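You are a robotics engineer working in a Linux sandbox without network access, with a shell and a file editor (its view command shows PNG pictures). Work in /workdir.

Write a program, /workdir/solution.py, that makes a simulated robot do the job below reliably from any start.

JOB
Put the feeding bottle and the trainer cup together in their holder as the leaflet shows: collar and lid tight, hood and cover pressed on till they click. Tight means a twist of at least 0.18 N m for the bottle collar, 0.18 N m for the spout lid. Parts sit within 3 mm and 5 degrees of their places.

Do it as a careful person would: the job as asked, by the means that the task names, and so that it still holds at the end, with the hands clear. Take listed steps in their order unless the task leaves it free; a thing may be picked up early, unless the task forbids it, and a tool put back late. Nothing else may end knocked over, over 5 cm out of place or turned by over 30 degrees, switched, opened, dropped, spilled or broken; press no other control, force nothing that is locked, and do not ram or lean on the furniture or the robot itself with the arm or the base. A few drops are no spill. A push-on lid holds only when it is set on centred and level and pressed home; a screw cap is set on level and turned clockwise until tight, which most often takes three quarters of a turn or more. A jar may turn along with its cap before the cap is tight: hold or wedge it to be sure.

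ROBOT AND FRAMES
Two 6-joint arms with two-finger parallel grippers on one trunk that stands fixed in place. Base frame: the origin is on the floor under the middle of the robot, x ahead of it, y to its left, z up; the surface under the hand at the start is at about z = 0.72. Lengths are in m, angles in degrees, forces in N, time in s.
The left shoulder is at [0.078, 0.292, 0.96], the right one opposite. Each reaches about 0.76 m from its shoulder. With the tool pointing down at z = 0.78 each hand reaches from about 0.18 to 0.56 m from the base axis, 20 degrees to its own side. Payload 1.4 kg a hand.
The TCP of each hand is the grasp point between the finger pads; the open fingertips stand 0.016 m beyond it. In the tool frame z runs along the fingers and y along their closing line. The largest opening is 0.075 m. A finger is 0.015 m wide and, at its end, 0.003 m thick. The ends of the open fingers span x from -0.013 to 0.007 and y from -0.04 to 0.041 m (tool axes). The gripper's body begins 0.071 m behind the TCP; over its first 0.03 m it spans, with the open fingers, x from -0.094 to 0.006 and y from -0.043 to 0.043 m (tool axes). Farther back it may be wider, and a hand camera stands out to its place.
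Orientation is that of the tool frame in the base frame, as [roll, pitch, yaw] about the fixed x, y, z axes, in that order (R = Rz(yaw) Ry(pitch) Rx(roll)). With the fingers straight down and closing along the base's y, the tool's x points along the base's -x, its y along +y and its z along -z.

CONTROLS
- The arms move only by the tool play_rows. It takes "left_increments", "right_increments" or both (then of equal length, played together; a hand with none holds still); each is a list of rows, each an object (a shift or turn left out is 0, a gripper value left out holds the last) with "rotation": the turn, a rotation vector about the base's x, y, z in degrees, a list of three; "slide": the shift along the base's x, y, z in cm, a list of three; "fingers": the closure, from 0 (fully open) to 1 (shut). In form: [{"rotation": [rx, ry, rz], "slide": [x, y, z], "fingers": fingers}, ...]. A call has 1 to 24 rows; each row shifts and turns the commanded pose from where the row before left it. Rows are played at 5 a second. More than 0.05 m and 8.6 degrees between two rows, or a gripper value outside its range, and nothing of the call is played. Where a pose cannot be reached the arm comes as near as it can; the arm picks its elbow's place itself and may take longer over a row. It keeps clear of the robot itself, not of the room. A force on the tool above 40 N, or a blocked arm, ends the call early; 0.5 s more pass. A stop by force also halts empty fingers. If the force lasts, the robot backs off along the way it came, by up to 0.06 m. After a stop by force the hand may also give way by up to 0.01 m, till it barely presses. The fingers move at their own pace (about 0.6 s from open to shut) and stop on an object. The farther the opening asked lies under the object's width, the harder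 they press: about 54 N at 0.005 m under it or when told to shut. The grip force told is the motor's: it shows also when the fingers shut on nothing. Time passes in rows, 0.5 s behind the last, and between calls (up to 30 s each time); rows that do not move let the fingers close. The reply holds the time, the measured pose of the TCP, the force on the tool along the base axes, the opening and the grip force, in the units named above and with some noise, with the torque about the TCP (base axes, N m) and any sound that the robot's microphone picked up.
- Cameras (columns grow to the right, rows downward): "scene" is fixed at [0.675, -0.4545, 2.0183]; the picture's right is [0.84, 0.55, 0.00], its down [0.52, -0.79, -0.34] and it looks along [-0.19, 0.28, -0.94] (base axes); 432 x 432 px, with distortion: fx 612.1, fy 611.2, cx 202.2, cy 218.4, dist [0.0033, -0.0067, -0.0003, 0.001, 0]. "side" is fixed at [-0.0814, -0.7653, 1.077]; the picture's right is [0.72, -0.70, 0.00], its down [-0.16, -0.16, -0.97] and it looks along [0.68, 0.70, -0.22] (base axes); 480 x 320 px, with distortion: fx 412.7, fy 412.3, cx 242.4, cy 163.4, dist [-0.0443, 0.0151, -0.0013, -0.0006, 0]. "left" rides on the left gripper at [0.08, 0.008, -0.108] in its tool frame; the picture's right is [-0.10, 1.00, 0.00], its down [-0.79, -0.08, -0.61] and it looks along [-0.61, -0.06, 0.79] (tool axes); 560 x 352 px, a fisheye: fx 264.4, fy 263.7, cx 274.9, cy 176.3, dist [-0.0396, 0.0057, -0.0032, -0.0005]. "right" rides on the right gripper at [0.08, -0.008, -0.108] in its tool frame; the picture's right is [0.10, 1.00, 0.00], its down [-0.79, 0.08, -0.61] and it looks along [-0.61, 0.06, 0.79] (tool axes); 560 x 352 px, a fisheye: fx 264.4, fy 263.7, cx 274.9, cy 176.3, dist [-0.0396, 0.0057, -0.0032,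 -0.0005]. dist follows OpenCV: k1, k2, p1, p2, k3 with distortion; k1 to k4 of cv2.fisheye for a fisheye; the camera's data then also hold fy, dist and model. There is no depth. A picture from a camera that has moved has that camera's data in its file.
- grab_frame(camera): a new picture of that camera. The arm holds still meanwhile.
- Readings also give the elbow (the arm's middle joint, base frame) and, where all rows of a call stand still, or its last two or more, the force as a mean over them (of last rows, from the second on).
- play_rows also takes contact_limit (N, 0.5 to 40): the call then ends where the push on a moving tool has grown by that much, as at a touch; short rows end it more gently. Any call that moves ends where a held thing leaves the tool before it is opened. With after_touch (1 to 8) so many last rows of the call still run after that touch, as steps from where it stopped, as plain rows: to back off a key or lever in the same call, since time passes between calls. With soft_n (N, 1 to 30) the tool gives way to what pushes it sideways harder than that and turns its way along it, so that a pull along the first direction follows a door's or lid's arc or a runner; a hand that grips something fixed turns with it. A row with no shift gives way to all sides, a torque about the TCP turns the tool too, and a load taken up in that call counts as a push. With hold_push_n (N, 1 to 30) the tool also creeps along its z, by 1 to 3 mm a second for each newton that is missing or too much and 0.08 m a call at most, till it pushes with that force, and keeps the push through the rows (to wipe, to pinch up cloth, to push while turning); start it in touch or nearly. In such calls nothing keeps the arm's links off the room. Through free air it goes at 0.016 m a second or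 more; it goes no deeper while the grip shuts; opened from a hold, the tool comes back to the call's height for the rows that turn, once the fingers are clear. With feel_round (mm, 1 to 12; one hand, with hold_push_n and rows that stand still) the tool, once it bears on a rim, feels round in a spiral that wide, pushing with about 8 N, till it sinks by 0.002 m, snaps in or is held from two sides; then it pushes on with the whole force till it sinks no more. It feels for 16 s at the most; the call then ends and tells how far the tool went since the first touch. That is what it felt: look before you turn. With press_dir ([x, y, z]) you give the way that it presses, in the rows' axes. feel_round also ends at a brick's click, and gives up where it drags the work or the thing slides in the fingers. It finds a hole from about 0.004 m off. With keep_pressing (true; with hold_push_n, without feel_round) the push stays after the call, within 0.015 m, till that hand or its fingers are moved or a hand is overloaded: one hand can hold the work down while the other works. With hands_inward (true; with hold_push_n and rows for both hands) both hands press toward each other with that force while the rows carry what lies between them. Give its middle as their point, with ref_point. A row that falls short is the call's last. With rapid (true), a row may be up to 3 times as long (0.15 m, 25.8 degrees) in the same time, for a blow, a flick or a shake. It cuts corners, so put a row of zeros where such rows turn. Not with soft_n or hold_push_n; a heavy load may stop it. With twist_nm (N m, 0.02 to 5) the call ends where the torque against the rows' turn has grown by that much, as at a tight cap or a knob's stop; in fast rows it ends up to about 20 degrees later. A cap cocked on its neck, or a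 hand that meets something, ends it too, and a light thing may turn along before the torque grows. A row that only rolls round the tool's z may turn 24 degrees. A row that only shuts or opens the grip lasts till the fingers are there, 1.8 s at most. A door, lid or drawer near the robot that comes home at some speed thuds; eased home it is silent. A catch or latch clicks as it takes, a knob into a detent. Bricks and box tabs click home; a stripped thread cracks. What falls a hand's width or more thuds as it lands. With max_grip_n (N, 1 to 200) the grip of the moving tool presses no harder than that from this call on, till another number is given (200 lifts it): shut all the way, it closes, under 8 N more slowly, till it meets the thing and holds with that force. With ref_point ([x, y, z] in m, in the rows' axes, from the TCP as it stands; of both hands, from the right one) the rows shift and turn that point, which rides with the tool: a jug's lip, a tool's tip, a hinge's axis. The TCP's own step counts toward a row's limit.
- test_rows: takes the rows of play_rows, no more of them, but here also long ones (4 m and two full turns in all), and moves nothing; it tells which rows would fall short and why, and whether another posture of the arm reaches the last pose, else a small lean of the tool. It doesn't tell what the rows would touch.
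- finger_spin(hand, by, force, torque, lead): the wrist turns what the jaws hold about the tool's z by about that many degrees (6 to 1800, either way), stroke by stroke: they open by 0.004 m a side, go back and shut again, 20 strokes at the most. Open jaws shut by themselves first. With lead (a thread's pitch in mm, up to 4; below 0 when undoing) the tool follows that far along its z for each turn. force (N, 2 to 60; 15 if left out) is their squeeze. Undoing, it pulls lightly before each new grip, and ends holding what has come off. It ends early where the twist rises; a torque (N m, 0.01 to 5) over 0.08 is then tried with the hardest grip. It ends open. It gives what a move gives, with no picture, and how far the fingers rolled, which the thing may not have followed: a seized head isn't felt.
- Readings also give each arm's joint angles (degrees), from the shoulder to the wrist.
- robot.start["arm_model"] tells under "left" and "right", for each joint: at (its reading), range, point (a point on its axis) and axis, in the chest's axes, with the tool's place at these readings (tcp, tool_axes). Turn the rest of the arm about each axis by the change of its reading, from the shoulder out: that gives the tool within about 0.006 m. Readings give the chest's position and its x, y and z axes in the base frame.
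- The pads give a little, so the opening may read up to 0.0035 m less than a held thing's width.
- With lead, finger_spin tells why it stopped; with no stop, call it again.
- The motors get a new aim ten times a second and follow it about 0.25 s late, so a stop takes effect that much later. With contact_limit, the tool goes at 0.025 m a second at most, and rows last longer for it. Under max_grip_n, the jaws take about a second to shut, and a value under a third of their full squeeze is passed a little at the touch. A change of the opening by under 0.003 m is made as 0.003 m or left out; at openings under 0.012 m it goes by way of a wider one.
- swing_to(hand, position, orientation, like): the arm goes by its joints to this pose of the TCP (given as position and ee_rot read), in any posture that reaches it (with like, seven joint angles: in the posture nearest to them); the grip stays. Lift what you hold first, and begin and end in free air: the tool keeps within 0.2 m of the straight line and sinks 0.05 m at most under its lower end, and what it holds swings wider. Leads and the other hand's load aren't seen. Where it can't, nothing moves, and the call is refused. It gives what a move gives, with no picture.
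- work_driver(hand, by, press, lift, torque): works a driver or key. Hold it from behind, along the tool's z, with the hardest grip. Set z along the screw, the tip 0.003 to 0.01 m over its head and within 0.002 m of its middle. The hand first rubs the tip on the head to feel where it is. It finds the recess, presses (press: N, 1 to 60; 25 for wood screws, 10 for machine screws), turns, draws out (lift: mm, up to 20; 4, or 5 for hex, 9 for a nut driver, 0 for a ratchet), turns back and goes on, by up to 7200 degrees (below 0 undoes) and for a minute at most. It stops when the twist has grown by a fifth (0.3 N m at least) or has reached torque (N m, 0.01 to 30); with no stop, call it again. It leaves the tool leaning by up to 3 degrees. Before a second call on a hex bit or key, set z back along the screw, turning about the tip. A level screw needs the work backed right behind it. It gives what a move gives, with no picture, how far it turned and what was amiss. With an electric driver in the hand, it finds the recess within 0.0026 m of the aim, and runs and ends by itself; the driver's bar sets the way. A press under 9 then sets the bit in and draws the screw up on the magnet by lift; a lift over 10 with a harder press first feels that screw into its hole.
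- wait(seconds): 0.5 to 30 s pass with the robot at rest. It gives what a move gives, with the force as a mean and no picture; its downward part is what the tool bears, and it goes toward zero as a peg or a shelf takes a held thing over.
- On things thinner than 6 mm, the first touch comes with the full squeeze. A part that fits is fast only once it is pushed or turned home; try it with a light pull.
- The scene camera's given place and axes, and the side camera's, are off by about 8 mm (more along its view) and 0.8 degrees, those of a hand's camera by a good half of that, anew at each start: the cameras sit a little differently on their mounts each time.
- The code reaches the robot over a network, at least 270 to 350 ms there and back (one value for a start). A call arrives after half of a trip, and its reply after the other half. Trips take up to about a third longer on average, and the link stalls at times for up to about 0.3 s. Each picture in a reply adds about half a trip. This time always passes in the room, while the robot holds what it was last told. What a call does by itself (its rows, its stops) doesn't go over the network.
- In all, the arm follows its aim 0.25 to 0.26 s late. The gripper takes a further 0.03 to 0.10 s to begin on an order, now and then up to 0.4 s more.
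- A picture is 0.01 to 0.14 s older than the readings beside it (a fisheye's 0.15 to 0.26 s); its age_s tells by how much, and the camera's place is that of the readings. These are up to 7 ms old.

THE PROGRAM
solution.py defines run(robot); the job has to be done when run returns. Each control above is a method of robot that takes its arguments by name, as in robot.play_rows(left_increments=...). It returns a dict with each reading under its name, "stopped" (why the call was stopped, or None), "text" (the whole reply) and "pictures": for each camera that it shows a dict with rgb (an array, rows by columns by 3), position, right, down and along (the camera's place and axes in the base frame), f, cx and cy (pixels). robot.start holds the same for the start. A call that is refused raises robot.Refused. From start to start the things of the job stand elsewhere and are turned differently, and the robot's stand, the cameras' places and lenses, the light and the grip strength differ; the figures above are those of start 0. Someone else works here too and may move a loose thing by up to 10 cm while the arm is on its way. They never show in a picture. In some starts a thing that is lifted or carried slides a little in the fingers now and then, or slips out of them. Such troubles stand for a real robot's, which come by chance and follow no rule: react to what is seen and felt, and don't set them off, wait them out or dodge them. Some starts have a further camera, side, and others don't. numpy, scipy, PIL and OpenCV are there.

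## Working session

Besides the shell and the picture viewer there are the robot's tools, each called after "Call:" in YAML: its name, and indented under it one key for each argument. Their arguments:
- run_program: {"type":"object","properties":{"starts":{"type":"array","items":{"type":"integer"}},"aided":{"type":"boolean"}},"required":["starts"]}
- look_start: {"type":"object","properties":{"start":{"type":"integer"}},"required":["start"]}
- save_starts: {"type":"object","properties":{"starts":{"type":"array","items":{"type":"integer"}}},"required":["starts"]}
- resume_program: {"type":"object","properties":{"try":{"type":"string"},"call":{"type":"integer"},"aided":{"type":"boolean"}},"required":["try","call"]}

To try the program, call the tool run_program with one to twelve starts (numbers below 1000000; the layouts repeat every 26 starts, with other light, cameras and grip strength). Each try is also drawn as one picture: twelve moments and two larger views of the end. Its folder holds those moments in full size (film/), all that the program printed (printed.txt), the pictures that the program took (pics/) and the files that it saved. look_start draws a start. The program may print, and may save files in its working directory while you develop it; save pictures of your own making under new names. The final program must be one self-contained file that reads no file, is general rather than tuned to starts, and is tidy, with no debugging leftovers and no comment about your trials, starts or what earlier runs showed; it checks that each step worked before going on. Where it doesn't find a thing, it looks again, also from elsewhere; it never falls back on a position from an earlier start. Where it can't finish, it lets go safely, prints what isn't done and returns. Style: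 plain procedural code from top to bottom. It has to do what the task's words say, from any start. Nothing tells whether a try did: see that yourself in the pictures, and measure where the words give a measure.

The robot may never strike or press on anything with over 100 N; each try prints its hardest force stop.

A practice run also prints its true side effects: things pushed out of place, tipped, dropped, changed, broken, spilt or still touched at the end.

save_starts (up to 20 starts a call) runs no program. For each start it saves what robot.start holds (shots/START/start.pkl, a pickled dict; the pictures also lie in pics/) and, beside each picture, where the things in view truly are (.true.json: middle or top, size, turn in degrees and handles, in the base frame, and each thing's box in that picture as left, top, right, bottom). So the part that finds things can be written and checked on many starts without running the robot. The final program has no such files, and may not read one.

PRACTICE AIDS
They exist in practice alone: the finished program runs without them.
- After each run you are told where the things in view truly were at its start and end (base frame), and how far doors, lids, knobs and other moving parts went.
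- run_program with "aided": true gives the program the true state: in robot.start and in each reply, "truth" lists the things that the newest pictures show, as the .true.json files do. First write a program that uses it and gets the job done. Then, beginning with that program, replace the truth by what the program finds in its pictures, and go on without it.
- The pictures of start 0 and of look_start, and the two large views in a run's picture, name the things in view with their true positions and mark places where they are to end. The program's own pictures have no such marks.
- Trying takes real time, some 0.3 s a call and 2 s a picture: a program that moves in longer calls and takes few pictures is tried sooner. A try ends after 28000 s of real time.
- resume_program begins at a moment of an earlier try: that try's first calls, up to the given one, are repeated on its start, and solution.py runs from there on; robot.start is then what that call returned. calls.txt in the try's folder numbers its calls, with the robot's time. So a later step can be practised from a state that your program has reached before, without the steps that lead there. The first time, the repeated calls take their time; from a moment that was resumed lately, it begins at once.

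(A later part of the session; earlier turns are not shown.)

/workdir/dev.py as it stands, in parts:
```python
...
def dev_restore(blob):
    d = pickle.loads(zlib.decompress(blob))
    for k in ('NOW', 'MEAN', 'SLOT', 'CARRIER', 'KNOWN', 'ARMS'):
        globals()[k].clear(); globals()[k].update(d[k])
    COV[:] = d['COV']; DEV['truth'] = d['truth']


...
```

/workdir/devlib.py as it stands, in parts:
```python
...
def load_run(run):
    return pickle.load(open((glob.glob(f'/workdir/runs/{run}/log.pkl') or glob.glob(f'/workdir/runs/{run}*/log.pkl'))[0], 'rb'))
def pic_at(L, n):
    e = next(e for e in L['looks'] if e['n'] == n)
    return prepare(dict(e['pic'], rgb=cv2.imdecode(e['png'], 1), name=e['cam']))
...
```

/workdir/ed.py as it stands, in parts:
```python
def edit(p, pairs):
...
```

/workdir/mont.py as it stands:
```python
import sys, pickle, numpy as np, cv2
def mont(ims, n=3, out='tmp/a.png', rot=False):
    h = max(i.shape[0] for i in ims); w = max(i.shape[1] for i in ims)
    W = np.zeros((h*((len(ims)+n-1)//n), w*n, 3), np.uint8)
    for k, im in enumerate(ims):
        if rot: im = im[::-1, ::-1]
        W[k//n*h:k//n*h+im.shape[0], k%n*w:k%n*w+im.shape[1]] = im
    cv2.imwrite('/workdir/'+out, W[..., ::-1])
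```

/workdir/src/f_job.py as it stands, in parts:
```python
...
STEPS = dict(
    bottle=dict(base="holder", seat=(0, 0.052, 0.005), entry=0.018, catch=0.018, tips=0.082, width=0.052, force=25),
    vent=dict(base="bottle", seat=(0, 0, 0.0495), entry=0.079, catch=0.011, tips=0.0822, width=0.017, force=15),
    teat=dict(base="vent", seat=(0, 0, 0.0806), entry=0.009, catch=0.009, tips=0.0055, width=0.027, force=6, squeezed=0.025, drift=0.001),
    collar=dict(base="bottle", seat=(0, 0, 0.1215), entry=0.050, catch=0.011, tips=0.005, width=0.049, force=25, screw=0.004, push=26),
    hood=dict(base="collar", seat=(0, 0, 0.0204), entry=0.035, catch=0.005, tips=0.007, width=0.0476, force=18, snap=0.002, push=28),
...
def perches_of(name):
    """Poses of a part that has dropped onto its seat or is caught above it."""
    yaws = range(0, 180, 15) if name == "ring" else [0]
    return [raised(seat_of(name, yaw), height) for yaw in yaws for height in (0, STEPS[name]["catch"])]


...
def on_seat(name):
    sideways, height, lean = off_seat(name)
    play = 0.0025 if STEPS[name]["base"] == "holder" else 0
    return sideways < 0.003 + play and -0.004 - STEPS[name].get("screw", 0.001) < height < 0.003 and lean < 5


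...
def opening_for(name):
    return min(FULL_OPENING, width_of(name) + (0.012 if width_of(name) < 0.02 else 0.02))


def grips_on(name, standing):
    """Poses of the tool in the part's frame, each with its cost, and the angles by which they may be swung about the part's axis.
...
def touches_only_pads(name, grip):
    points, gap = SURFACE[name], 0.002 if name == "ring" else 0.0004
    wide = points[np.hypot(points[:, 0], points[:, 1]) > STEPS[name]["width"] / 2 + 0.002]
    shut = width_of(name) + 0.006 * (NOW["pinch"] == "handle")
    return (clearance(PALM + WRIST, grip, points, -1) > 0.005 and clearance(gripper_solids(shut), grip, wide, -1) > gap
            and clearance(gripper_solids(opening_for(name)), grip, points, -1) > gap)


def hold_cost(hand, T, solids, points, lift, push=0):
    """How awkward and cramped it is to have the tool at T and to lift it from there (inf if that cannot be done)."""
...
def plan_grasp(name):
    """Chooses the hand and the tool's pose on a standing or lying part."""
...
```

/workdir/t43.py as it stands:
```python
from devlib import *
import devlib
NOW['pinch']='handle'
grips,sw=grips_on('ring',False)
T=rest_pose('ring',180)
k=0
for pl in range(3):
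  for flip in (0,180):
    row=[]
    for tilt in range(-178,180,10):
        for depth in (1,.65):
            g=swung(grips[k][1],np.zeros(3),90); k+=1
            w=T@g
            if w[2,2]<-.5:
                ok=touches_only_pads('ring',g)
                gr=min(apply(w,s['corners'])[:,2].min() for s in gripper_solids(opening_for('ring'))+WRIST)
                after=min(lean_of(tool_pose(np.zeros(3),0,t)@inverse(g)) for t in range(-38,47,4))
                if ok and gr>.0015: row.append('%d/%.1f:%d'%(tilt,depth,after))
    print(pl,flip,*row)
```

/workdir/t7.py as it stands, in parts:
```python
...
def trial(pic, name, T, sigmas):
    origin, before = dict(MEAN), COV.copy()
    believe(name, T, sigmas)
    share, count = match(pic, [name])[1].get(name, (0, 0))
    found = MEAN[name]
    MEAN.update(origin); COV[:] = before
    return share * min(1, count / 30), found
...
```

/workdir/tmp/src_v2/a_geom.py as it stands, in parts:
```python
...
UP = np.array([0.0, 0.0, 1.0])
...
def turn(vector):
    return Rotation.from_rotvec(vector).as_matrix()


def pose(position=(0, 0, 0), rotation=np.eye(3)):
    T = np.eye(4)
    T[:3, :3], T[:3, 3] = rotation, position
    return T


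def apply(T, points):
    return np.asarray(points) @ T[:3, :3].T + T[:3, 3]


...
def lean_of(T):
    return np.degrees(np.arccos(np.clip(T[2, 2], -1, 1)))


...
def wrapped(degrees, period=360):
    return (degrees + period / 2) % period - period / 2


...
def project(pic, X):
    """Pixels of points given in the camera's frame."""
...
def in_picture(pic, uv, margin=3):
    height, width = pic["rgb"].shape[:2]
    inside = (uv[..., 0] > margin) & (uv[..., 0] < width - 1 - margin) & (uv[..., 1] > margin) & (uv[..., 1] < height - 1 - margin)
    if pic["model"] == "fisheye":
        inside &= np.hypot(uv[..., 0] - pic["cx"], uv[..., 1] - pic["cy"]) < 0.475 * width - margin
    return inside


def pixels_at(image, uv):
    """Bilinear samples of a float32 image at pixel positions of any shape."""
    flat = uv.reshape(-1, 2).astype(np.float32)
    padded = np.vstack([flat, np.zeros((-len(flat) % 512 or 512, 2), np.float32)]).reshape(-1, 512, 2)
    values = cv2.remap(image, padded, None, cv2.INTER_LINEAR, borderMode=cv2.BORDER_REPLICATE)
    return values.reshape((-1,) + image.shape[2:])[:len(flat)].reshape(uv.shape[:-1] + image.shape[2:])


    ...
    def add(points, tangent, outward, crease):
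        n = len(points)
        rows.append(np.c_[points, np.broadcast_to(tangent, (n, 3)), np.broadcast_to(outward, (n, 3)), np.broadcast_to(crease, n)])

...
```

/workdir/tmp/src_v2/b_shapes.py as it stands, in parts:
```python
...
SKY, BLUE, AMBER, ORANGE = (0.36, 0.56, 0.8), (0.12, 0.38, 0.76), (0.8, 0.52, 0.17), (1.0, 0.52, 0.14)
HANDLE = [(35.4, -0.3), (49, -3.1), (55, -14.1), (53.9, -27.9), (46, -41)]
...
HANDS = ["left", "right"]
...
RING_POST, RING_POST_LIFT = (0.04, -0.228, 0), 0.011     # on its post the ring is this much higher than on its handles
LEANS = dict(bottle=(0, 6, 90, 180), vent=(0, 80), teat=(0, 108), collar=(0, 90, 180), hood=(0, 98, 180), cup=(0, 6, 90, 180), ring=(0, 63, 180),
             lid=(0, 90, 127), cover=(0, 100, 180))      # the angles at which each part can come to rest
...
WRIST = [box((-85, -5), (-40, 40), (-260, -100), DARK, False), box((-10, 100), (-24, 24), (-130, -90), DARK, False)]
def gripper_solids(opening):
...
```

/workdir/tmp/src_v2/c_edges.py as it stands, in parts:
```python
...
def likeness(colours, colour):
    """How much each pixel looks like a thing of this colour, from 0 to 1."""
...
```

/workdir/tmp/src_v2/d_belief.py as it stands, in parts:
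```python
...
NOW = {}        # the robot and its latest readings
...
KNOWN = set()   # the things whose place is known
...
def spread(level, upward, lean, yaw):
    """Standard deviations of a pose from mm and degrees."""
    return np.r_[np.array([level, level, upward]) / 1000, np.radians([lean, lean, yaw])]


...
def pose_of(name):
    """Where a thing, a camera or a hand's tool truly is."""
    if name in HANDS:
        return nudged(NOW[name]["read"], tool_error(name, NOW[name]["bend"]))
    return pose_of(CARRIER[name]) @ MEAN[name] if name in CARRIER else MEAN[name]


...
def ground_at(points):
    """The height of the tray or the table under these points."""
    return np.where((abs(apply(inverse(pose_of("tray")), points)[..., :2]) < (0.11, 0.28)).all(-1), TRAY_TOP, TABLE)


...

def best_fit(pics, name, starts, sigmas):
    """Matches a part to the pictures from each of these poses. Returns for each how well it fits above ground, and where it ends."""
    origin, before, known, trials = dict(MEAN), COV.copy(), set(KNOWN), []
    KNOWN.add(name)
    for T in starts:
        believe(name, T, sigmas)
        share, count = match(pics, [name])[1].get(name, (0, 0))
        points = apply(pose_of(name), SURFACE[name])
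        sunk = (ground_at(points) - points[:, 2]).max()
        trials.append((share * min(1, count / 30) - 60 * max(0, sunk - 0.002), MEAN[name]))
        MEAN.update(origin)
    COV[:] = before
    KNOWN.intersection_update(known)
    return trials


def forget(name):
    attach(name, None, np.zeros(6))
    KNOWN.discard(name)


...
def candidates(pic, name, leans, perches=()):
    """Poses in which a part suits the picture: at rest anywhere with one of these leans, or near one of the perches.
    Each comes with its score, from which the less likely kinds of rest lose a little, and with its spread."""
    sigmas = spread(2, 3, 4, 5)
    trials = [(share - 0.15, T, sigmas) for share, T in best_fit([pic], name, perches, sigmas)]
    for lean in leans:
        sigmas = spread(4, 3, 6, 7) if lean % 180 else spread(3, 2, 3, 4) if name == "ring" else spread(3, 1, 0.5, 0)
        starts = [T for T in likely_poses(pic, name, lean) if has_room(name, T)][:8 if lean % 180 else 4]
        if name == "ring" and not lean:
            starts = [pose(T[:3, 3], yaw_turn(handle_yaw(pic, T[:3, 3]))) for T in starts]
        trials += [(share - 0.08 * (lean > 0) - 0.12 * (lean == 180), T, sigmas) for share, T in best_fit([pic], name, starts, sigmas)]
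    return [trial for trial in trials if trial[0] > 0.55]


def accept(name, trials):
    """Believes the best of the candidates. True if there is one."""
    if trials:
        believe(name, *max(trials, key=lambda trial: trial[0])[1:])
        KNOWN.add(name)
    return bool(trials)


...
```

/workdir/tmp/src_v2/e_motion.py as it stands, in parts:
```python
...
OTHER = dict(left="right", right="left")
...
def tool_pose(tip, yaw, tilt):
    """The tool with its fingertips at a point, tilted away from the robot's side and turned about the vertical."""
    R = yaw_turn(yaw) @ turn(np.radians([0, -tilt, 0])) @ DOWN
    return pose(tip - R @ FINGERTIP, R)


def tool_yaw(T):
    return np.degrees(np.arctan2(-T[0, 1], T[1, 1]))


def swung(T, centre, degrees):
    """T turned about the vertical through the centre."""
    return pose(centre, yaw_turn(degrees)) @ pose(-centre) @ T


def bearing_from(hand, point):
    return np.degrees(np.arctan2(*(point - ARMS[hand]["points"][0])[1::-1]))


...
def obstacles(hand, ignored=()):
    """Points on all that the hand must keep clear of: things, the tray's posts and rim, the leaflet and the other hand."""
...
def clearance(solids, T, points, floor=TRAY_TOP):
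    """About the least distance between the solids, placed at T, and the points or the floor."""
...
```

Call:
run_program:
  starts: [0,14,6,19]
  aided: true

```text
start 0: the program ran to its end; ended at 708 s after 331 calls; force stops 0; side effects: none; picture: runs/036_start0/film.png
truly, at the start (base frame, m): feeding bottle middle [0.534, 0.118, 0.789], turned -90.0 degrees; vent tube middle [0.554, 0.0, 0.77], turned -90.0 degrees; bottle teat middle [0.432, 0.115, 0.746], turned -90.0 degrees; trainer cup middle [0.538, -0.165, 0.77], turned -90.0 degrees; handle ring middle [0.522, -0.258, 0.759], turned 0.0 degrees; bottle collar middle [0.432, 0.198, 0.737], turned -90.0 degrees; bottle hood middle [0.534, 0.202, 0.747], turned -90.0 degrees; spout lid middle [0.432, -0.178, 0.749], turned -90.0 degrees; spout cover middle [0.414, -0.265, 0.742], turned -90.0 degrees; twin holder middle [0.452, -0.03, 0.736], turned -90.0 degrees; drying tray middle [0.482, -0.03, 0.752], turned -90.0 degrees; screwdriver middle [0.618, 0.401, 0.733], turned 42.0 degrees; leaflet middle [0.72, -0.25, 0.853], turned -89.0 degrees
truly, at the end (base frame, m): feeding bottle middle [0.452, 0.022, 0.794], turned -102.0 degrees; vent tube middle [0.554, 0.0, 0.77], turned -90.0 degrees; bottle teat middle [0.432, 0.115, 0.746], turned -90.0 degrees; trainer cup middle [0.451, -0.081, 0.775], turned -91.0 degrees; handle ring middle [0.466, -0.076, 0.748], turned 82.0 degrees; bottle collar middle [0.432, 0.198, 0.737], turned -90.0 degrees; bottle hood middle [0.534, 0.202, 0.747], turned -90.0 degrees; spout lid middle [0.432, -0.178, 0.749], turned -90.0 degrees; spout cover middle [0.414, -0.265, 0.742], turned -90.0 degrees; screwdriver middle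 [0.58, -0.519, 0.731], turned 84.0 degrees; right pink door handle screw middle [0.441, 0.633, 0.884], turned to 0.0 degrees (shut 0.0, open 720.0); right pink door pivot pin middle [0.408, 0.649, 0.866], slid to -0.0 (shut 0.0, open 0.008); screwdriver middle [0.618, 0.401, 0.733], turned 42.0 degrees; leaflet middle [0.72, -0.25, 0.853], turned -89.0 degrees; twin holder middle [0.451, -0.029, 0.736], turned -90.0 degrees; drying tray middle [0.482, -0.03, 0.752], turned -90.0 degrees
truly, parts that move: right teal door handle screw turns from 0 (shut) to 720 (open) degrees: 0 at the start, 0 to 0 on the way, 0 at the end; right pink door handle screw turns from 0 (shut) to 720 (open) degrees: 0 at the start, 0 to 0 on the way, 0 at the end; right teal door pivot pin slides from 0 (shut) to 8 (open) mm: -0 at the start, -0 to -0 on the way, -0 at the end; left teal door pivot pin slides from 0 (shut) to 8 (open) mm: -0 at the start, -0 to -0 on the way, -0 at the end; left pink door pivot pin slides from 0 (shut) to 8 (open) mm: -0 at the start, -0 to -0 on the way, -0 at the end; left orange cabinet door turns from 0 (shut) to 150 (open) degrees: 0 at the start, 0 to 0 on the way, 0 at the end; loose left panel upper front barb slides from 0 (shut) to 4 (open) mm: -0 at the start, -0 to -0 on the way, -0 at the end; loose right panel upper rear barb slides from 0 (shut) to 4 (open) mm: -0 at the start, -0 to -0 on the way, -0 at the end

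start 14: the program ran to its end; ended at 454 s after 216 calls; force stops 0; side effects: none; picture: runs/036_start14/film.png
truly, at the start (base frame, m): feeding bottle middle [0.534, 0.218, 0.789], turned -90.0 degrees; vent tube middle [0.554, 0.1, 0.77], turned -90.0 degrees; bottle teat middle [0.432, 0.215, 0.746], turned -90.0 degrees; trainer cup middle [0.538, -0.065, 0.77], turned -90.0 degrees; handle ring middle [0.523, -0.219, 0.746], turned 43.0 degrees; bottle collar middle [0.432, 0.298, 0.737], turned -90.0 degrees; bottle hood middle [0.534, 0.302, 0.747], turned -90.0 degrees; spout lid middle [0.432, -0.078, 0.749], turned -90.0 degrees; spout cover middle [0.414, -0.165, 0.742], turned -90.0 degrees; right pink door pivot pin middle [0.408, 0.749, 0.866], slid to -0.0 (shut 0.0, open 0.008); twin holder middle [0.452, 0.07, 0.736], turned -90.0 degrees; drying tray middle [0.482, 0.07, 0.752], turned -90.0 degrees; screwdriver middle [0.618, 0.501, 0.733], turned 42.0 degrees; loose right pink cabinet door middle [0.592, 0.777, 0.855], turned 132.0 degrees; leaflet middle [0.716, -0.161, 0.853], turned -93.0 degrees; loose left teal cabinet door middle [0.644, 0.76, 0.75], turned 117.0 degrees
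truly, at the end (base frame, m): feeding bottle middle [0.45, 0.121, 0.794], turned -114.0 degrees; vent tube middle [0.553, 0.099, 0.77], turned -90.0 degrees; bottle teat middle [0.431, 0.214, 0.746], turned -90.0 degrees; trainer cup middle [0.45, 0.018, 0.775], turned -77.0 degrees; handle ring middle [0.447, -0.032, 0.765], turned 25.0 degrees; bottle collar middle [0.432, 0.297, 0.737], turned -90.0 degrees; bottle hood middle [0.534, 0.301, 0.747], turned -90.0 degrees; spout lid middle [0.428, -0.081, 0.749], turned -88.0 degrees; spout cover middle [0.411, -0.166, 0.742], turned -90.0 degrees; screwdriver middle [0.58, -0.419, 0.731], turned 84.0 degrees; right pink door handle screw middle [0.441, 0.733, 0.884], turned to 0.0 degrees (shut 0.0, open 720.0); right pink door pivot pin middle [0.408, 0.749, 0.866], slid to -0.0 (shut 0.0, open 0.008); screwdriver middle [0.618, 0.501, 0.733], turned 42.0 degrees; leaflet middle [0.716, -0.161, 0.853], turned -93.0 degrees; twin holder middle [0.45, 0.069, 0.736], turned -90.0 degrees; drying tray middle [0.48, 0.069, 0.752], turned -90.0 degrees
truly, parts that move: right pink door pivot pin slides from 0 (shut) to 8 (open) mm: -0 at the start, -0 to -0 on the way, -0 at the end; left teal door pivot pin slides from 0 (shut) to 8 (open) mm: -0 at the start, -0 to -0 on the way, -0 at the end; left teal door handle screw turns from 0 (shut) to 720 (open) degrees: -0 at the start, -0 to -0 on the way, -0 at the end; left pink door pivot pin slides from 0 (shut) to 8 (open) mm: -0 at the start, -0 to -0 on the way, -0 at the end; left orange cabinet door turns from 0 (shut) to 150 (open) degrees: 0 at the start, 0 to 0 on the way, 0 at the end; loose left panel upper front barb slides from 0 (shut) to 4 (open) mm: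 -0 at the start, -0 to -0 on the way, -0 at the end; loose right panel upper rear barb slides from 0 (shut) to 4 (open) mm: -0 at the start, -0 to -0 on the way, -0 at the end; right orange cabinet door turns from 0 (shut) to 150 (open) degrees: 0 at the start, 0 to 0 on the way, 0 at the end

start 6: the program ran to its end; ended at 868 s after 375 calls; force stops 0; side effects: none; picture: runs/036_start6/film.png
truly, at the start (base frame, m): feeding bottle middle [0.584, 0.168, 0.789], turned -90.0 degrees; vent tube middle [0.604, 0.05, 0.77], turned -90.0 degrees; bottle teat middle [0.482, 0.165, 0.746], turned -90.0 degrees; trainer cup middle [0.588, -0.115, 0.77], turned -90.0 degrees; handle ring middle [0.572, -0.208, 0.759], turned 0.0 degrees; bottle collar middle [0.482, 0.248, 0.737], turned -90.0 degrees; bottle hood middle [0.584, 0.252, 0.747], turned -90.0 degrees; spout lid middle [0.482, -0.128, 0.749], turned -90.0 degrees; spout cover middle [0.464, -0.215, 0.742], turned -90.0 degrees; screwdriver middle [0.63, -0.468, 0.731], turned 84.0 degrees; cabinet top panel middle [0.284, -0.815, 0.74], turned -94.0 degrees; left teal door pivot pin middle [0.604, 0.547, 0.733], slid to -0.0 (shut 0.0, open 0.008)
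truly, at the end (base frame, m): feeding bottle middle [0.503, 0.071, 0.794], turned -106.0 degrees; vent tube middle [0.604, 0.05, 0.77], turned -90.0 degrees; bottle teat middle [0.482, 0.165, 0.746], turned -90.0 degrees; trainer cup middle [0.502, -0.031, 0.775], turned -88.0 degrees; handle ring middle [0.588, -0.109, 0.75], turned -155.0 degrees; bottle collar middle [0.482, 0.248, 0.737], turned -90.0 degrees; bottle hood middle [0.584, 0.252, 0.747], turned -90.0 degrees; spout lid middle [0.481, -0.128, 0.749], turned -90.0 degrees; spout cover middle [0.464, -0.215, 0.742], turned -90.0 degrees; right pink door handle screw middle [0.491, 0.683, 0.884], turned to 0.0 degrees (shut 0.0, open 720.0); right pink door pivot pin middle [0.458, 0.7, 0.866], slid to -0.0 (shut 0.0, open 0.008); screwdriver middle [0.63, -0.468, 0.731], turned 84.0 degrees; left teal door pivot pin middle [0.604, 0.547, 0.733], slid to -0.0 (shut 0.0, open 0.008); screwdriver middle [0.668, 0.451, 0.733], turned 42.0 degrees
truly, parts that move: left teal door pivot pin slides from 0 (shut) to 8 (open) mm: -0 at the start, -0 to -0 on the way, -0 at the end; left teal door handle screw turns from 0 (shut) to 720 (open) degrees: -0 at the start, -0 to -0 on the way, -0 at the end; left pink door pivot pin slides from 0 (shut) to 8 (open) mm: -0 at the start, -0 to -0 on the way, -0 at the end; left orange cabinet door turns from 0 (shut) to 150 (open) degrees: 0 at the start, 0 to 0 on the way, 0 at the end; loose left panel upper front barb slides from 0 (shut) to 4 (open) mm: -0 at the start, -0 to -0 on the way, -0 at the end; loose right panel upper rear barb slides from 0 (shut) to 4 (open) mm: -0 at the start, -0 to -0 on the way, -0 at the end; right orange cabinet door turns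 from 0 (shut) to 150 (open) degrees: 0 at the start, 0 to 0 on the way, 0 at the end; right pink door pivot pin slides from 0 (shut) to 8 (open) mm: -0 at the start, -0 to -0 on the way, -0 at the end

start 19: the program ran to its end; ended at 755 s after 345 calls; force stops 0; side effects: none; picture: runs/036_start19/film.png
truly, at the start (base frame, m): feeding bottle middle [0.534, 0.268, 0.789], turned -90.0 degrees; vent tube middle [0.554, 0.15, 0.77], turned -90.0 degrees; bottle teat middle [0.432, 0.265, 0.746], turned -90.0 degrees; trainer cup middle [0.538, -0.015, 0.77], turned -90.0 degrees; handle ring middle [0.522, -0.108, 0.759], turned 0.0 degrees; bottle collar middle [0.432, 0.348, 0.737], turned -90.0 degrees; bottle hood middle [0.534, 0.352, 0.747], turned -90.0 degrees; spout lid middle [0.432, -0.028, 0.749], turned -90.0 degrees; spout cover middle [0.414, -0.115, 0.742], turned -90.0 degrees; twin holder middle [0.452, 0.12, 0.736], turned -90.0 degrees; drying tray middle [0.482, 0.12, 0.752], turned -90.0 degrees; screwdriver middle [0.58, -0.369, 0.731], turned 84.0 degrees; cabinet top panel middle [0.234, -0.715, 0.74], turned -94.0 degrees
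truly, at the end (base frame, m): feeding bottle middle [0.452, 0.171, 0.794], turned -93.0 degrees; vent tube middle [0.554, 0.15, 0.77], turned -90.0 degrees; bottle teat middle [0.432, 0.265, 0.746], turned -90.0 degrees; trainer cup middle [0.453, 0.067, 0.775], turned -78.0 degrees; handle ring middle [0.515, 0.025, 0.741], turned 72.0 degrees; bottle collar middle [0.432, 0.348, 0.737], turned -90.0 degrees; bottle hood middle [0.534, 0.352, 0.747], turned -90.0 degrees; spout lid middle [0.432, -0.029, 0.749], turned -91.0 degrees; spout cover middle [0.414, -0.115, 0.742], turned -90.0 degrees; screwdriver middle [0.58, -0.369, 0.731], turned 84.0 degrees; screwdriver middle [0.618, 0.551, 0.733], turned 42.0 degrees; leaflet middle [0.715, -0.11, 0.853], turned -90.0 degrees; drying tray middle [0.482, 0.12, 0.752], turned -90.0 degrees; twin holder middle [0.452, 0.12, 0.736], turned -90.0 degrees; loose right pink cabinet door middle [0.592, 0.827, 0.855], turned 132.0 degrees
truly, parts that move: left teal door pivot pin slides from 0 (shut) to 8 (open) mm: -0 at the start, -0 to -0 on the way, -0 at the end; left teal door handle screw turns from 0 (shut) to 720 (open) degrees: -0 at the start, -0 to -0 on the way, -0 at the end; left pink door pivot pin slides from 0 (shut) to 8 (open) mm: -0 at the start, -0 to -0 on the way, -0 at the end; left orange cabinet door turns from 0 (shut) to 150 (open) degrees: 0 at the start, 0 to 0 on the way, 0 at the end; right orange cabinet door turns from 0 (shut) to 150 (open) degrees: 0 at the start, 0 to 0 on the way, 0 at the end; right orange door handle screw turns from 0 (shut) to 720 (open) degrees: 0 at the start, 0 to 0 on the way, 0 at the end
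```

```bash
cd /workdir && for s in 0 14 6 19; do echo "--- $s"; sed -n '/^FIT True/,$p' runs/036_start$s/printed.txt | grep "^DROP\|^Trouble\|^ring\|^FIT\|^NOTE exam\|not to be\|== .* put_down\|Traceback" | cut -c1-130 | uniq -c; done
```

```text
--- 0
      1 FIT True True
      1 ring right None yaw 0 cost 1.1
      1 DROP None 0.81 [ 0.  -0.1  0. ] yaw 25.0 tilt 63 True
      1 NOTE examine ring [(np.float64(0.88), 63), (np.float64(0.88), 63)]
      1 NOTE examine ring [(np.float64(1.82), 64), (np.float64(1.82), 63)]
      1 ring right wall yaw -44 cost 8.4
      1 DROP wall 0.60 [ 0.1 -0.1  0. ] yaw 37.0 tilt 175 True
      1 NOTE examine ring []
      1 NOTE examine ring [(np.float64(0.76), 176)]
      1 ring right handle yaw -56 cost 34.4
      1 == #172 put_down ring right
      1 NOTE examine ring []
      1 NOTE examine ring [(np.float64(0.74), 179)]
      1 ring right handle yaw -58 cost 35.2
      1 == #212 put_down ring right
      1 NOTE examine ring [(np.float64(0.88), 63)]
      1 NOTE examine ring [(np.float64(1.85), 64)]
      1 ring right wall yaw -76 cost 8.3
      1 DROP wall 0.85 [ 0.  -0.1  0. ] yaw 44.0 tilt 81 True
      1 NOTE examine ring [(np.float64(0.71), 75)]
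      1 NOTE examine ring [(np.float64(1.68), 81)]
      1 ring right wall yaw -42 cost 11.2
      1 DROP wall 0.78 [ 0. -0.  0.] yaw 82.0 tilt 77 True
      2 NOTE examine ring []
      1 The ring is not to be found.
      1 FIT ring False
--- 14
      1 FIT True True
      1 ring right None yaw 71 cost 2.6
      1 Trouble: the ring is not where it was.
      1 NOTE examine ring [(np.float64(0.89), 62)]
      1 NOTE examine ring [(np.float64(1.87), 63)]
      1 ring right wall yaw -20 cost 6.1
      1 DROP wall 0.41 [ 0.1 -0.2  0. ] yaw 51.0 tilt 77 True
      1 NOTE examine ring [(np.float64(0.86), 77)]
      1 NOTE examine ring [(np.float64(1.81), 77)]
      1 ring right wall yaw 128 cost 9.7
      1 DROP wall 0.91 [-0.  -0.1  0. ] yaw 25.0 tilt 154 True
      2 NOTE examine ring []
      1 The ring is not to be found.
      1 FIT ring False
--- 6
      1 FIT True True
      1 ring right None yaw -0 cost 1.1
      1 DROP None 0.16 [ 0.  -0.2  0. ] yaw 33.0 tilt 60 True
      1 NOTE examine ring [(np.float64(0.86), 61), (np.float64(0.86), 61)]
      1 NOTE examine ring [(np.float64(1.81), 61), (np.float64(1.81), 61)]
      1 ring right wall yaw 33 cost 19.4
      1 == #143 put_down ring right
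      1 NOTE examine ring [(np.float64(0.88), 61)]
      1 NOTE examine ring [(np.float64(1.84), 60)]
      1 Trouble: no hand can take the ring.
      1 NOTE examine ring [(np.float64(0.89), 61)]
      1 NOTE examine ring [(np.float64(1.83), 60)]
      1 Trouble: no hand can take the ring.
      1 NOTE examine ring [(np.float64(0.88), 61)]
      1 NOTE examine ring [(np.float64(1.83), 60)]
      1 Trouble: no hand can take the ring.
      1 NOTE examine ring [(np.float64(0.9), 61)]
      1 NOTE examine ring [(np.float64(1.85), 60)]
      1 Trouble: no hand can take the ring.
      1 NOTE examine ring [(np.float64(0.89), 61)]
      1 NOTE examine ring [(np.float64(1.85), 60)]
      1 Trouble: no hand can take the ring.
      1 NOTE examine ring [(np.float64(0.88), 61)]
      1 NOTE examine ring [(np.float64(1.84), 60)]
      1 ring right wall yaw 127 cost 11.9
      1 DROP wall 0.50 [ 0.  -0.1  0. ] yaw 39.0 tilt 63 True
      1 NOTE examine ring [(np.float64(0.88), 64)]
      1 NOTE examine ring [(np.float64(1.8), 63)]
      1 ring right wall yaw -21 cost 7.4
      1 DROP wall 0.61 [ 0.1 -0.1  0. ] yaw 39.0 tilt 180 True
      1 NOTE examine ring []
      1 NOTE examine ring [(np.float64(0.77), 180)]
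      1 ring right handle yaw -51 cost 35.3
      1 == #296 put_down ring right
      8 NOTE examine ring []
      1 The ring is not to be found.
      1 FIT ring False
--- 19
      1 FIT True True
      1 ring right None yaw 15 cost 2.2
      1 DROP None 0.45 [ 0.1 -0.1  0. ] yaw 9.0 tilt 75 True
      1 NOTE examine ring []
      1 NOTE examine ring [(np.float64(0.83), 76)]
      1 ring right wall yaw 4 cost 17.3
      1 == #144 put_down ring right
      1 NOTE examine ring [(np.float64(0.88), 61)]
      1 NOTE examine ring [(np.float64(1.84), 60)]
      1 ring right wall yaw 137 cost 9.3
      1 DROP wall 0.32 [ 0.1 -0.1  0. ] yaw 72.0 tilt 54 True
      1 NOTE examine ring [(np.float64(0.89), 55)]
      1 NOTE examine ring [(np.float64(1.86), 55)]
      1 Trouble: no hand can take the ring.
      1 NOTE examine ring [(np.float64(0.87), 55)]
      1 NOTE examine ring [(np.float64(1.84), 54)]
      1 Trouble: no hand can take the ring.
      1 NOTE examine ring [(np.float64(0.86), 55)]
      1 NOTE examine ring [(np.float64(1.84), 55)]
      1 Trouble: no hand can take the ring.
      1 NOTE examine ring [(np.float64(0.87), 55), (np.float64(0.86), 55)]
      1 NOTE examine ring [(np.float64(1.84), 54), (np.float64(1.84), 54)]
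      1 Trouble: no hand can take the ring.
      1 NOTE examine ring [(np.float64(0.87), 55)]
      1 NOTE examine ring [(np.float64(1.83), 54)]
      1 Trouble: no hand can take the ring.
      1 NOTE examine ring [(np.float64(0.87), 55)]
      1 NOTE examine ring [(np.float64(1.84), 55)]
      1 Trouble: no hand can take the ring.
      1 NOTE examine ring [(np.float64(0.89), 55)]
      1 NOTE examine ring [(np.float64(1.85), 54)]
      1 Trouble: no hand can take the ring.
      1 NOTE examine ring [(np.float64(0.87), 55)]
      1 NOTE examine ring [(np.float64(1.83), 54)]
      1 Trouble: no hand can take the ring.
      1 NOTE examine ring [(np.float64(0.87), 55)]
      1 NOTE examine ring [(np.float64(1.85), 54)]
      1 Trouble: no hand can take the ring.
      1 NOTE examine ring [(np.float64(0.87), 55), (np.float64(0.87), 55)]
      1 NOTE examine ring [(np.float64(1.84), 54), (np.float64(1.84), 54)]
      1 Trouble: no hand can take the ring.
      1 FIT ring False
```

```bash
cd /workdir && cat > t44.py <<'E'
from devlib import *
ims=[]
for s in (0,14,6,19):
    L=load_run(f'036_start{s}'); txt=open(f'runs/036_start{s}/printed.txt').read()
    n=int(re.findall(r'== #(\d+) examine ring',txt)[-1])
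    for e in [e for e in L['looks'] if e['n']>n][:2]:
        im=np.ascontiguousarray(cv2.imdecode(e['png'],1)[::-1,::-1]); t=[t for t in e['truth'] if t['name']=='handle ring']
        cv2.putText(im,f"{s} #{e['n']} {t[0].get('tilt') if t else ''}",(5,18),0,.6,(255,255,255),2); ims.append(im)
mont(ims,2)
E
python3 t44.py
```

```text
(no output)
```

View /workdir/tmp/a.png

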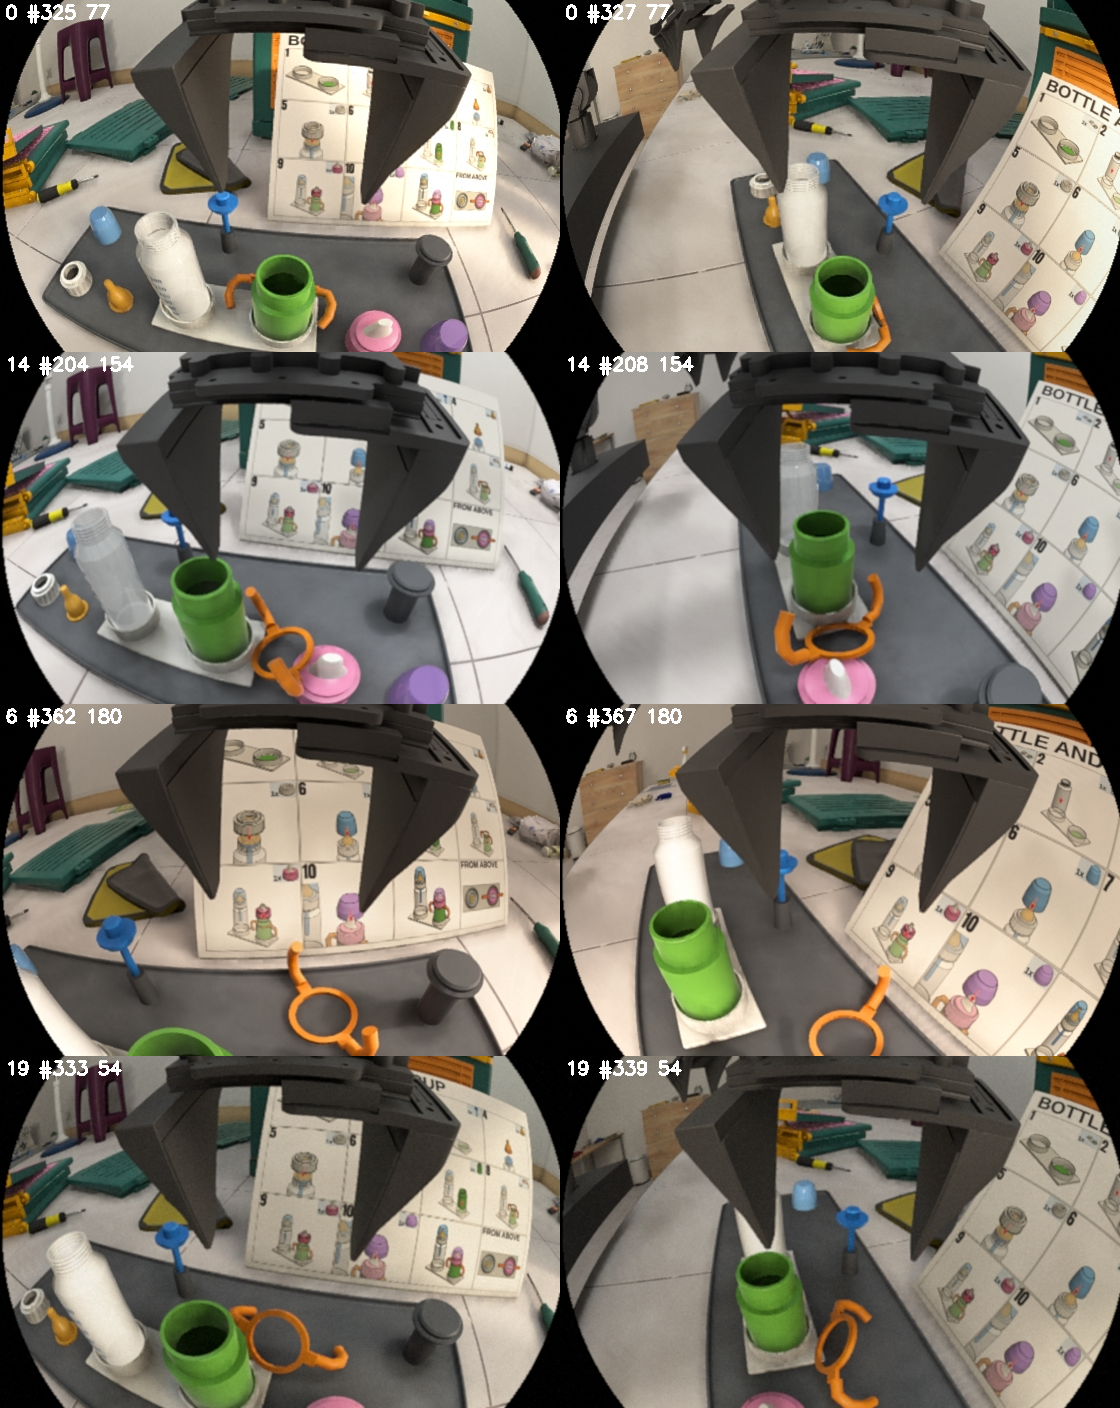

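```bash
cd /workdir && sed -n '/^def likeness/,/^$/p;/^def pixels_at/,/^$/p;/^def in_picture/,/^$/p;/^def project/,/^$/p;/^def prepare/,/^$/p' src/a_geom.py src/c_edges.py && PYTHONPATH=. python3 - <<'E'
from ed import edit
edit('d_belief.py', [
("def best_fit(pics,", '''def tumbled_ring_poses(pic):
    """Poses with any lean, on or just over the ground round the tray, in which the ring covers orange pixels and its hole does not."""
    circle = np.array([(np.cos(a), np.sin(a), 0) for a in np.radians(range(15, 360, 30))])
    handles = [(s * x / 1000, 0, z / 1000) for x, z in np.r_[HANDLE, np.add(HANDLE[2:], HANDLE[1:-1]) / 2] for s in (-1, 1)]
    body = np.r_[0.026 * circle + 0.0025 * UP, handles]
    points, orange = np.r_[body, 0.012 * circle[::3]], likeness(pic["colours"], ORANGE)
    to_camera, random = inverse(pose_of(pic["name"] + " camera")), np.random.default_rng(0)
    places = apply(pose_of("tray"), random.uniform((-0.25, -0.42, 0.02), (0.13, 0.42, 0.02), (30000, 3)))
    uv = project(pic, apply(to_camera, places))
    places = places[in_picture(pic, uv) & (pixels_at(cv2.blur(orange, (61, 61)), uv) > 0.03)]
    if not len(places):
        return []
    places, turns = places[random.integers(len(places), size=40000)], Rotation.random(40000, random_state=0).as_matrix()
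    for keep, blur, shift, angle in ((300, 4, 0.005, 0.2), (300, 3, 0.003, 0.12), (200, 2, 0.002, 0.08), (200, 1, 0, 0)):
        placed = points @ turns.transpose(0, 2, 1)
        lowest = ground_at(places) + 0.003 - placed[..., 2].min(1)
        places[:, 2] = np.clip(places[:, 2], lowest, lowest + 0.006)
        uv = project(pic, apply(to_camera, placed + places[:, None]))
        values = pixels_at(cv2.GaussianBlur(orange, (0, 0), blur), uv) * in_picture(pic, uv)
        best = np.argsort(0.5 * values[:, len(body):].mean(1) - np.sqrt(values[:, :len(body)]).mean(1))[:keep].repeat(30 if shift else 1)
        places = places[best] + random.normal(0, shift, (len(best), 3))
        turns = turn(random.normal(0, angle, (len(best), 3))) @ turns[best]
    poses = []
    for place, R in zip(places, turns):
        if all(np.linalg.norm(place - T[:3, 3]) > 0.012 or R[:, 2] @ T[:3, 2] < 0.9 for T in poses):
            poses.append(pose(place, R))
    return poses[:6]


def best_fit(pics,'''),
("    return [trial for trial in trials if trial[0] > 0.55]",
 '''    if name == "ring" and any(leans):
        sigmas = spread(4, 4, 8, 8)
        trials += [(share - 0.12, T, sigmas) for share, T in best_fit([pic], name, tumbled_ring_poses(pic), sigmas)]
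    return [trial for trial in trials if trial[0] > 0.55]'''),
])
edit('b_shapes.py', [("ring=(0, 63, 180)", "ring=(0, 63)")])
edit('f_job.py', [("    play = 0.0025 if STEPS[name][\"base\"] == \"holder\" else 0\n    return sideways < 0.003 + play and", "    socket_play = 0.0025 if STEPS[name][\"base\"] == \"holder\" else 0\n    return sideways < 0.003 + socket_play and")])
E
cat > t45.py <<'E'
from devlib import *
import devlib, io, contextlib
for s in sys.argv[2:]:
    L=load_run(f'{sys.argv[1]}_start{s}'); txt=open(f'runs/{sys.argv[1]}_start{s}/printed.txt').read()
    done=set()
    for n in map(int,re.findall(r'== #(\d+) examine ring',txt)):
        es=[e for e in L['looks'] if e['n']>n][:2]
        ts=[t for e in es for t in e['truth'] if t['name']=='handle ring']
        if not ts or (ts[0].get('tilt'),ts[0]['yaw']) in done: continue
        t=ts[0]; done.add((t.get('tilt'),t['yaw'])); out=[]
        for e in es:
            dev_restore(L['states'][e['n']]); pic=pic_at(L,e['n']); forget('ring'); t0=time.time()
            P=tumbled_ring_poses(pic); t1=time.time()
            tr=sorted(best_fit([pic],'ring',P,spread(4,4,8,8)),key=lambda t:-t[0])[:2]
            out.append(' '.join('%.2f/l%d/d%d'%(sh,lean_of(T),1000*np.linalg.norm(apply(T,(0,0,-.0205))-t['centre'])) for sh,T in tr)+' (%.1fs)'%(t1-t0))
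        print(s,n,'tilt',t.get('tilt'),*out,sep=' | ')
E
python3 t45.py 036 0 14 6 19
```

```text
def project(pic, X):
    """Pixels of points given in the camera's frame."""
    k, x, y, z = pic["dist"], X[..., 0], X[..., 1], X[..., 2]
    if pic["model"] == "fisheye":
        r = np.hypot(x, y) + 1e-12
        angle = np.minimum(np.arctan2(r, z), 1.6)
        a2 = angle * angle
        scale = angle * (1 + a2 * (k[0] + a2 * (k[1] + a2 * (k[2] + a2 * k[3])))) / r
        x, y = x * scale, y * scale
    else:
        x, y = x / np.maximum(z, 1e-3), y / np.maximum(z, 1e-3)
        r2 = np.minimum(x * x + y * y, 1.0)
        scale = 1 + r2 * (k[0] + r2 * (k[1] + r2 * k[4]))
        x, y = (x * scale + 2 * k[2] * x * y + k[3] * (r2 + 2 * x * x),
                y * scale + 2 * k[3] * x * y + k[2] * (r2 + 2 * y * y))
    return np.stack([pic["cx"] + pic["f"] * x, pic["cy"] + pic["fy"] * y], -1)

def in_picture(pic, uv, margin=3):
    height, width = pic["rgb"].shape[:2]
    inside = (uv[..., 0] > margin) & (uv[..., 0] < width - 1 - margin) & (uv[..., 1] > margin) & (uv[..., 1] < height - 1 - margin)
    if pic["model"] == "fisheye":
        inside &= np.hypot(uv[..., 0] - pic["cx"], uv[..., 1] - pic["cy"]) < 0.475 * width - margin
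    return inside

def pixels_at(image, uv):
    """Bilinear samples of a float32 image at pixel positions of any shape."""
    flat = uv.reshape(-1, 2).astype(np.float32)
    padded = np.vstack([flat, np.zeros((-len(flat) % 512 or 512, 2), np.float32)]).reshape(-1, 512, 2)
    values = cv2.remap(image, padded, None, cv2.INTER_LINEAR, borderMode=cv2.BORDER_REPLICATE)
    return values.reshape((-1,) + image.shape[2:])[:len(flat)].reshape(uv.shape[:-1] + image.shape[2:])

def prepare(pic):
    """Adds copies of the picture with its colour cast and exposure taken out: one for colours, one for edges."""
    rgb = pic["rgb"].astype(np.float32)
    sample = rgb[::4, ::4].reshape(-1, 3)
    sample = sample[sample.mean(1) > 25]
    cast_colour = np.median(sample / sample.mean(1, keepdims=True), axis=0)
    pic["colours"] = (rgb / cast_colour * 0.88 / np.percentile(sample.mean(1), 85)).astype(np.float32)
    pic["image"] = pic["colours"] ** 1.7
    return pic

def likeness(colours, colour):
    """How much each pixel looks like a thing of this colour, from 0 to 1."""
    light = colours.mean(-1)
    chroma = (colours - light[..., None]) / (light[..., None] + 0.08)
    saturation = np.linalg.norm(chroma, axis=-1)
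    own = (np.array(colour) - np.mean(colour)) / (np.mean(colour) + 0.08)
    if np.ptp(colour) < 0.1:
        return np.clip((0.25 - saturation) / 0.1, 0, 1) * np.clip((light - 0.35) / 0.15, 0, 1)
    hue = np.clip((chroma @ unit(own) / (saturation + 1e-6) - 0.88) / 0.08, 0, 1)
    return (hue * np.clip(saturation / np.linalg.norm(own) * 3 - 0.75, 0, 1)).astype(np.float32)

0 | 120 | tilt | 63 | 0.64/l67/d47 0.59/l69/d54 (0.3s) | 0.93/l63/d1 (0.2s)
0 | 150 | tilt | 175 | 0.96/l173/d2 0.96/l175/d1 (0.2s) | 0.96/l174/d1 (0.2s)
0 | 190 | tilt | 180 | 0.97/l179/d1 (0.2s) | 0.94/l178/d1 0.90/l177/d6 (0.2s)
0 | 226 | tilt | 63 | 0.96/l63/d2 0.96/l63/d2 (0.2s) | 0.96/l64/d2 (0.2s)
0 | 273 | tilt | 81 | 0.95/l78/d2 0.81/l49/d2 (0.2s) | 0.58/l50/d32 0.57/l31/d24 (0.2s)
0 | 322 | tilt | 77 | 0.82/l36/d3 0.80/l57/d4 (0.2s) | 0.59/l44/d172 0.36/l136/d161 (0.2s)
14 | 127 | tilt | 63 | 0.98/l57/d11 0.63/l55/d29 (0.2s) | 0.98/l63/d11 (0.2s)
14 | 153 | tilt | 77 | 0.95/l77/d12 0.95/l77/d11 (0.2s) | 0.78/l84/d14 0.64/l77/d12 (0.2s)
14 | 201 | tilt | 154 | 0.98/l154/d8 0.97/l153/d8 (0.2s) | 0.97/l154/d8 0.96/l153/d9 (0.2s)
6 | 122 | tilt | 60 | 0.94/l60/d1 0.94/l60/d1 (0.2s) | 0.91/l61/d3 0.75/l65/d12 (0.2s)
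6 | 157 | tilt | 60 | 0.97/l60/d1 (0.2s) | 0.96/l60/d1 (0.3s)
6 | 238 | tilt | 63 | 0.51/l67/d57 0.37/l174/d219 (0.2s) | 0.93/l63/d1 0.91/l63/d1 (0.2s)
6 | 273 | tilt | 180 | 0.96/l179/d1 0.87/l176/d4 (0.2s) | 0.97/l179/d2 (0.3s)
6 | 314 | tilt | 180 | 0.97/l179/d2 0.97/l179/d2 (0.2s) | 0.97/l179/d2 0.96/l179/d2 (0.2s)
19 | 120 | tilt | 75 | 0.88/l76/d12 0.61/l71/d22 (0.2s) | 0.97/l75/d11 0.96/l74/d13 (0.2s)
19 | 158 | tilt | 60 | 0.96/l60/d13 (0.2s) | 0.96/l60/d13 0.95/l60/d13 (0.2s)
19 | 192 | tilt | 54 | 0.97/l54/d12 (0.2s) | 0.97/l54/d13 0.97/l54/d12 (0.2s)
```

```bash
cd /workdir && cat > t46.py <<'E'
from devlib import *
import devlib, io, contextlib, collections
def why(name):
    NOW['pinch']='handle'; part=pose_of(name); grips,swings=grips_on(name,False); c=collections.Counter()
    solids=gripper_solids(opening_for(name))+WRIST
    for hand in HANDS:
        points=obstacles(hand,[name,OTHER[hand]])
        for (cost,grip),yaw in product(grips,swings):
            T=part@swung(grip,np.zeros(3),yaw)
            if not(T[2,2]<-.5 and abs(T[2,1])<.8): continue
            if abs(wrapped(tool_yaw(T)-bearing_from(hand,T[:3,3])))>112: k='awk'
            elif clearance(solids[:6],T,points,ground_at(T[:3,3]))<.0015: k='ground/finger'
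            elif clearance(solids[6:],T,points)<.008: k='wrist'
            elif hold_cost(hand,T,solids,points,.05)==np.inf: k='reach'
            elif not touches_only_pads(name,inverse(part)@T): k='pads'
            else: k='OK'
            c[k]+=1
    return dict(c)
for s,n in ((14,201),(19,192),(6,157),(0,322),(6,314),(0,150),(0,190)):
    L=load_run(f'036_start{s}'); es=[e for e in L['looks'] if e['n']>n][:2]; trials=[]
    for e in es:
        dev_restore(L['states'][e['n']]); pic=pic_at(L,e['n']); forget('ring')
        again=[(score+share,T,sig) for score,first,sig in trials for share,T in best_fit([pic],'ring',[first],sig) if share>.55]
        trials=again or candidates(pic,'ring',LEANS['ring'],perches_of('ring')); accept('ring',trials)
    if 'ring' not in KNOWN: print(s,n,'not found'); continue
    print(s,n,'lean %.0f'%lean_of(pose_of('ring')),why('ring'),end=' ')
    try:
        h,g=plan_grasp('ring'); grip=inverse(pose_of('ring'))@g
        print('   after %.0f'%min(lean_of(tool_pose(np.zeros(3),0,t)@inverse(grip)) for t in range(-38,47,4)))
    except Trouble as e: print(e)
E
python3 t46.py; sed -i 's/shut = width_of(name) + 0.006 \*/shut = width_of(name) + 0.008 */' src/f_job.py; python3 t46.py; python3 t43.py
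```

```text
14 201 lean 154 {'ground/finger': 157, 'awk': 152, 'wrist': 101, 'pads': 42, 'reach': 65, 'OK': 11} ring right handle yaw -55 cost 27.9
   after 95
19 192 lean 55 {'ground/finger': 192, 'wrist': 86, 'reach': 34, 'awk': 240, 'pads': 8} no hand can take the ring
6 157 lean 60 {'ground/finger': 202, 'wrist': 58, 'reach': 23, 'awk': 288, 'pads': 5} no hand can take the ring
0 322 lean 63 {'ground/finger': 265, 'wrist': 58, 'awk': 239, 'reach': 2} no hand can take the ring
6 314 lean 180 {'ground/finger': 213, 'awk': 136, 'reach': 48, 'wrist': 136, 'pads': 1, 'OK': 10} ring right handle yaw -65 cost 35.1
   after 120
0 150 lean 175 {'ground/finger': 240, 'awk': 136, 'wrist': 117, 'reach': 35, 'pads': 8, 'OK': 8} ring right handle yaw -56 cost 34.4
   after 120
0 190 lean 178 {'awk': 153, 'ground/finger': 225, 'wrist': 134, 'reach': 13, 'pads': 12, 'OK': 7} ring right handle yaw -58 cost 35.3
   after 120
14 201 lean 154 {'ground/finger': 157, 'awk': 152, 'wrist': 101, 'pads': 42, 'reach': 65, 'OK': 11} ring right handle yaw -55 cost 27.9
   after 95
19 192 lean 55 {'ground/finger': 192, 'wrist': 86, 'reach': 34, 'awk': 240, 'pads': 6, 'OK': 2} ring right handle yaw -15 cost 10.9
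   after 11
6 157 lean 60 {'ground/finger': 202, 'wrist': 58, 'reach': 23, 'awk': 288, 'pads': 5} no hand can take the ring
0 322 lean 63 {'ground/finger': 265, 'wrist': 58, 'awk': 239, 'reach': 2} no hand can take the ring
6 314 lean 180 {'ground/finger': 213, 'awk': 136, 'reach': 48, 'wrist': 136, 'pads': 1, 'OK': 10} ring right handle yaw -65 cost 35.1
   after 120
0 150 lean 175 {'ground/finger': 240, 'awk': 136, 'wrist': 117, 'reach': 35, 'pads': 8, 'OK': 8} ring right handle yaw -56 cost 34.4
   after 120
0 190 lean 178 {'awk': 153, 'ground/finger': 225, 'wrist': 134, 'reach': 13, 'pads': 12, 'OK': 7} ring right handle yaw -58 cost 35.3
   after 120
0 0
0 180
1 0 132/1.0:86 132/0.7:86 142/0.7:95
1 180 132/0.7:86
2 0 -178/1.0:128 -178/0.7:128 -168/1.0:123 -168/0.7:123 -158/1.0:115 -158/0.7:115 -148/0.7:107 -138/1.0:98 -138/0.7:98 -128/1.0:90 -128/0.7:90 142/1.0:95 142/0.7:95 152/1.0:103 152/0.7:103 162/1.0:112 162/0.7:112 172/1.0:120 172/0.7:120
2 180 -178/1.0:128 -178/0.7:128 -168/1.0:123 -168/0.7:123 -158/1.0:115 -158/0.7:115 -148/0.7:107 -138/1.0:98 -138/0.7:98 -128/1.0:90 -128/0.7:90 142/1.0:95 142/0.7:95 152/1.0:103 152/0.7:103 162/1.0:112 162/0.7:112 172/1.0:120 172/0.7:120
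```

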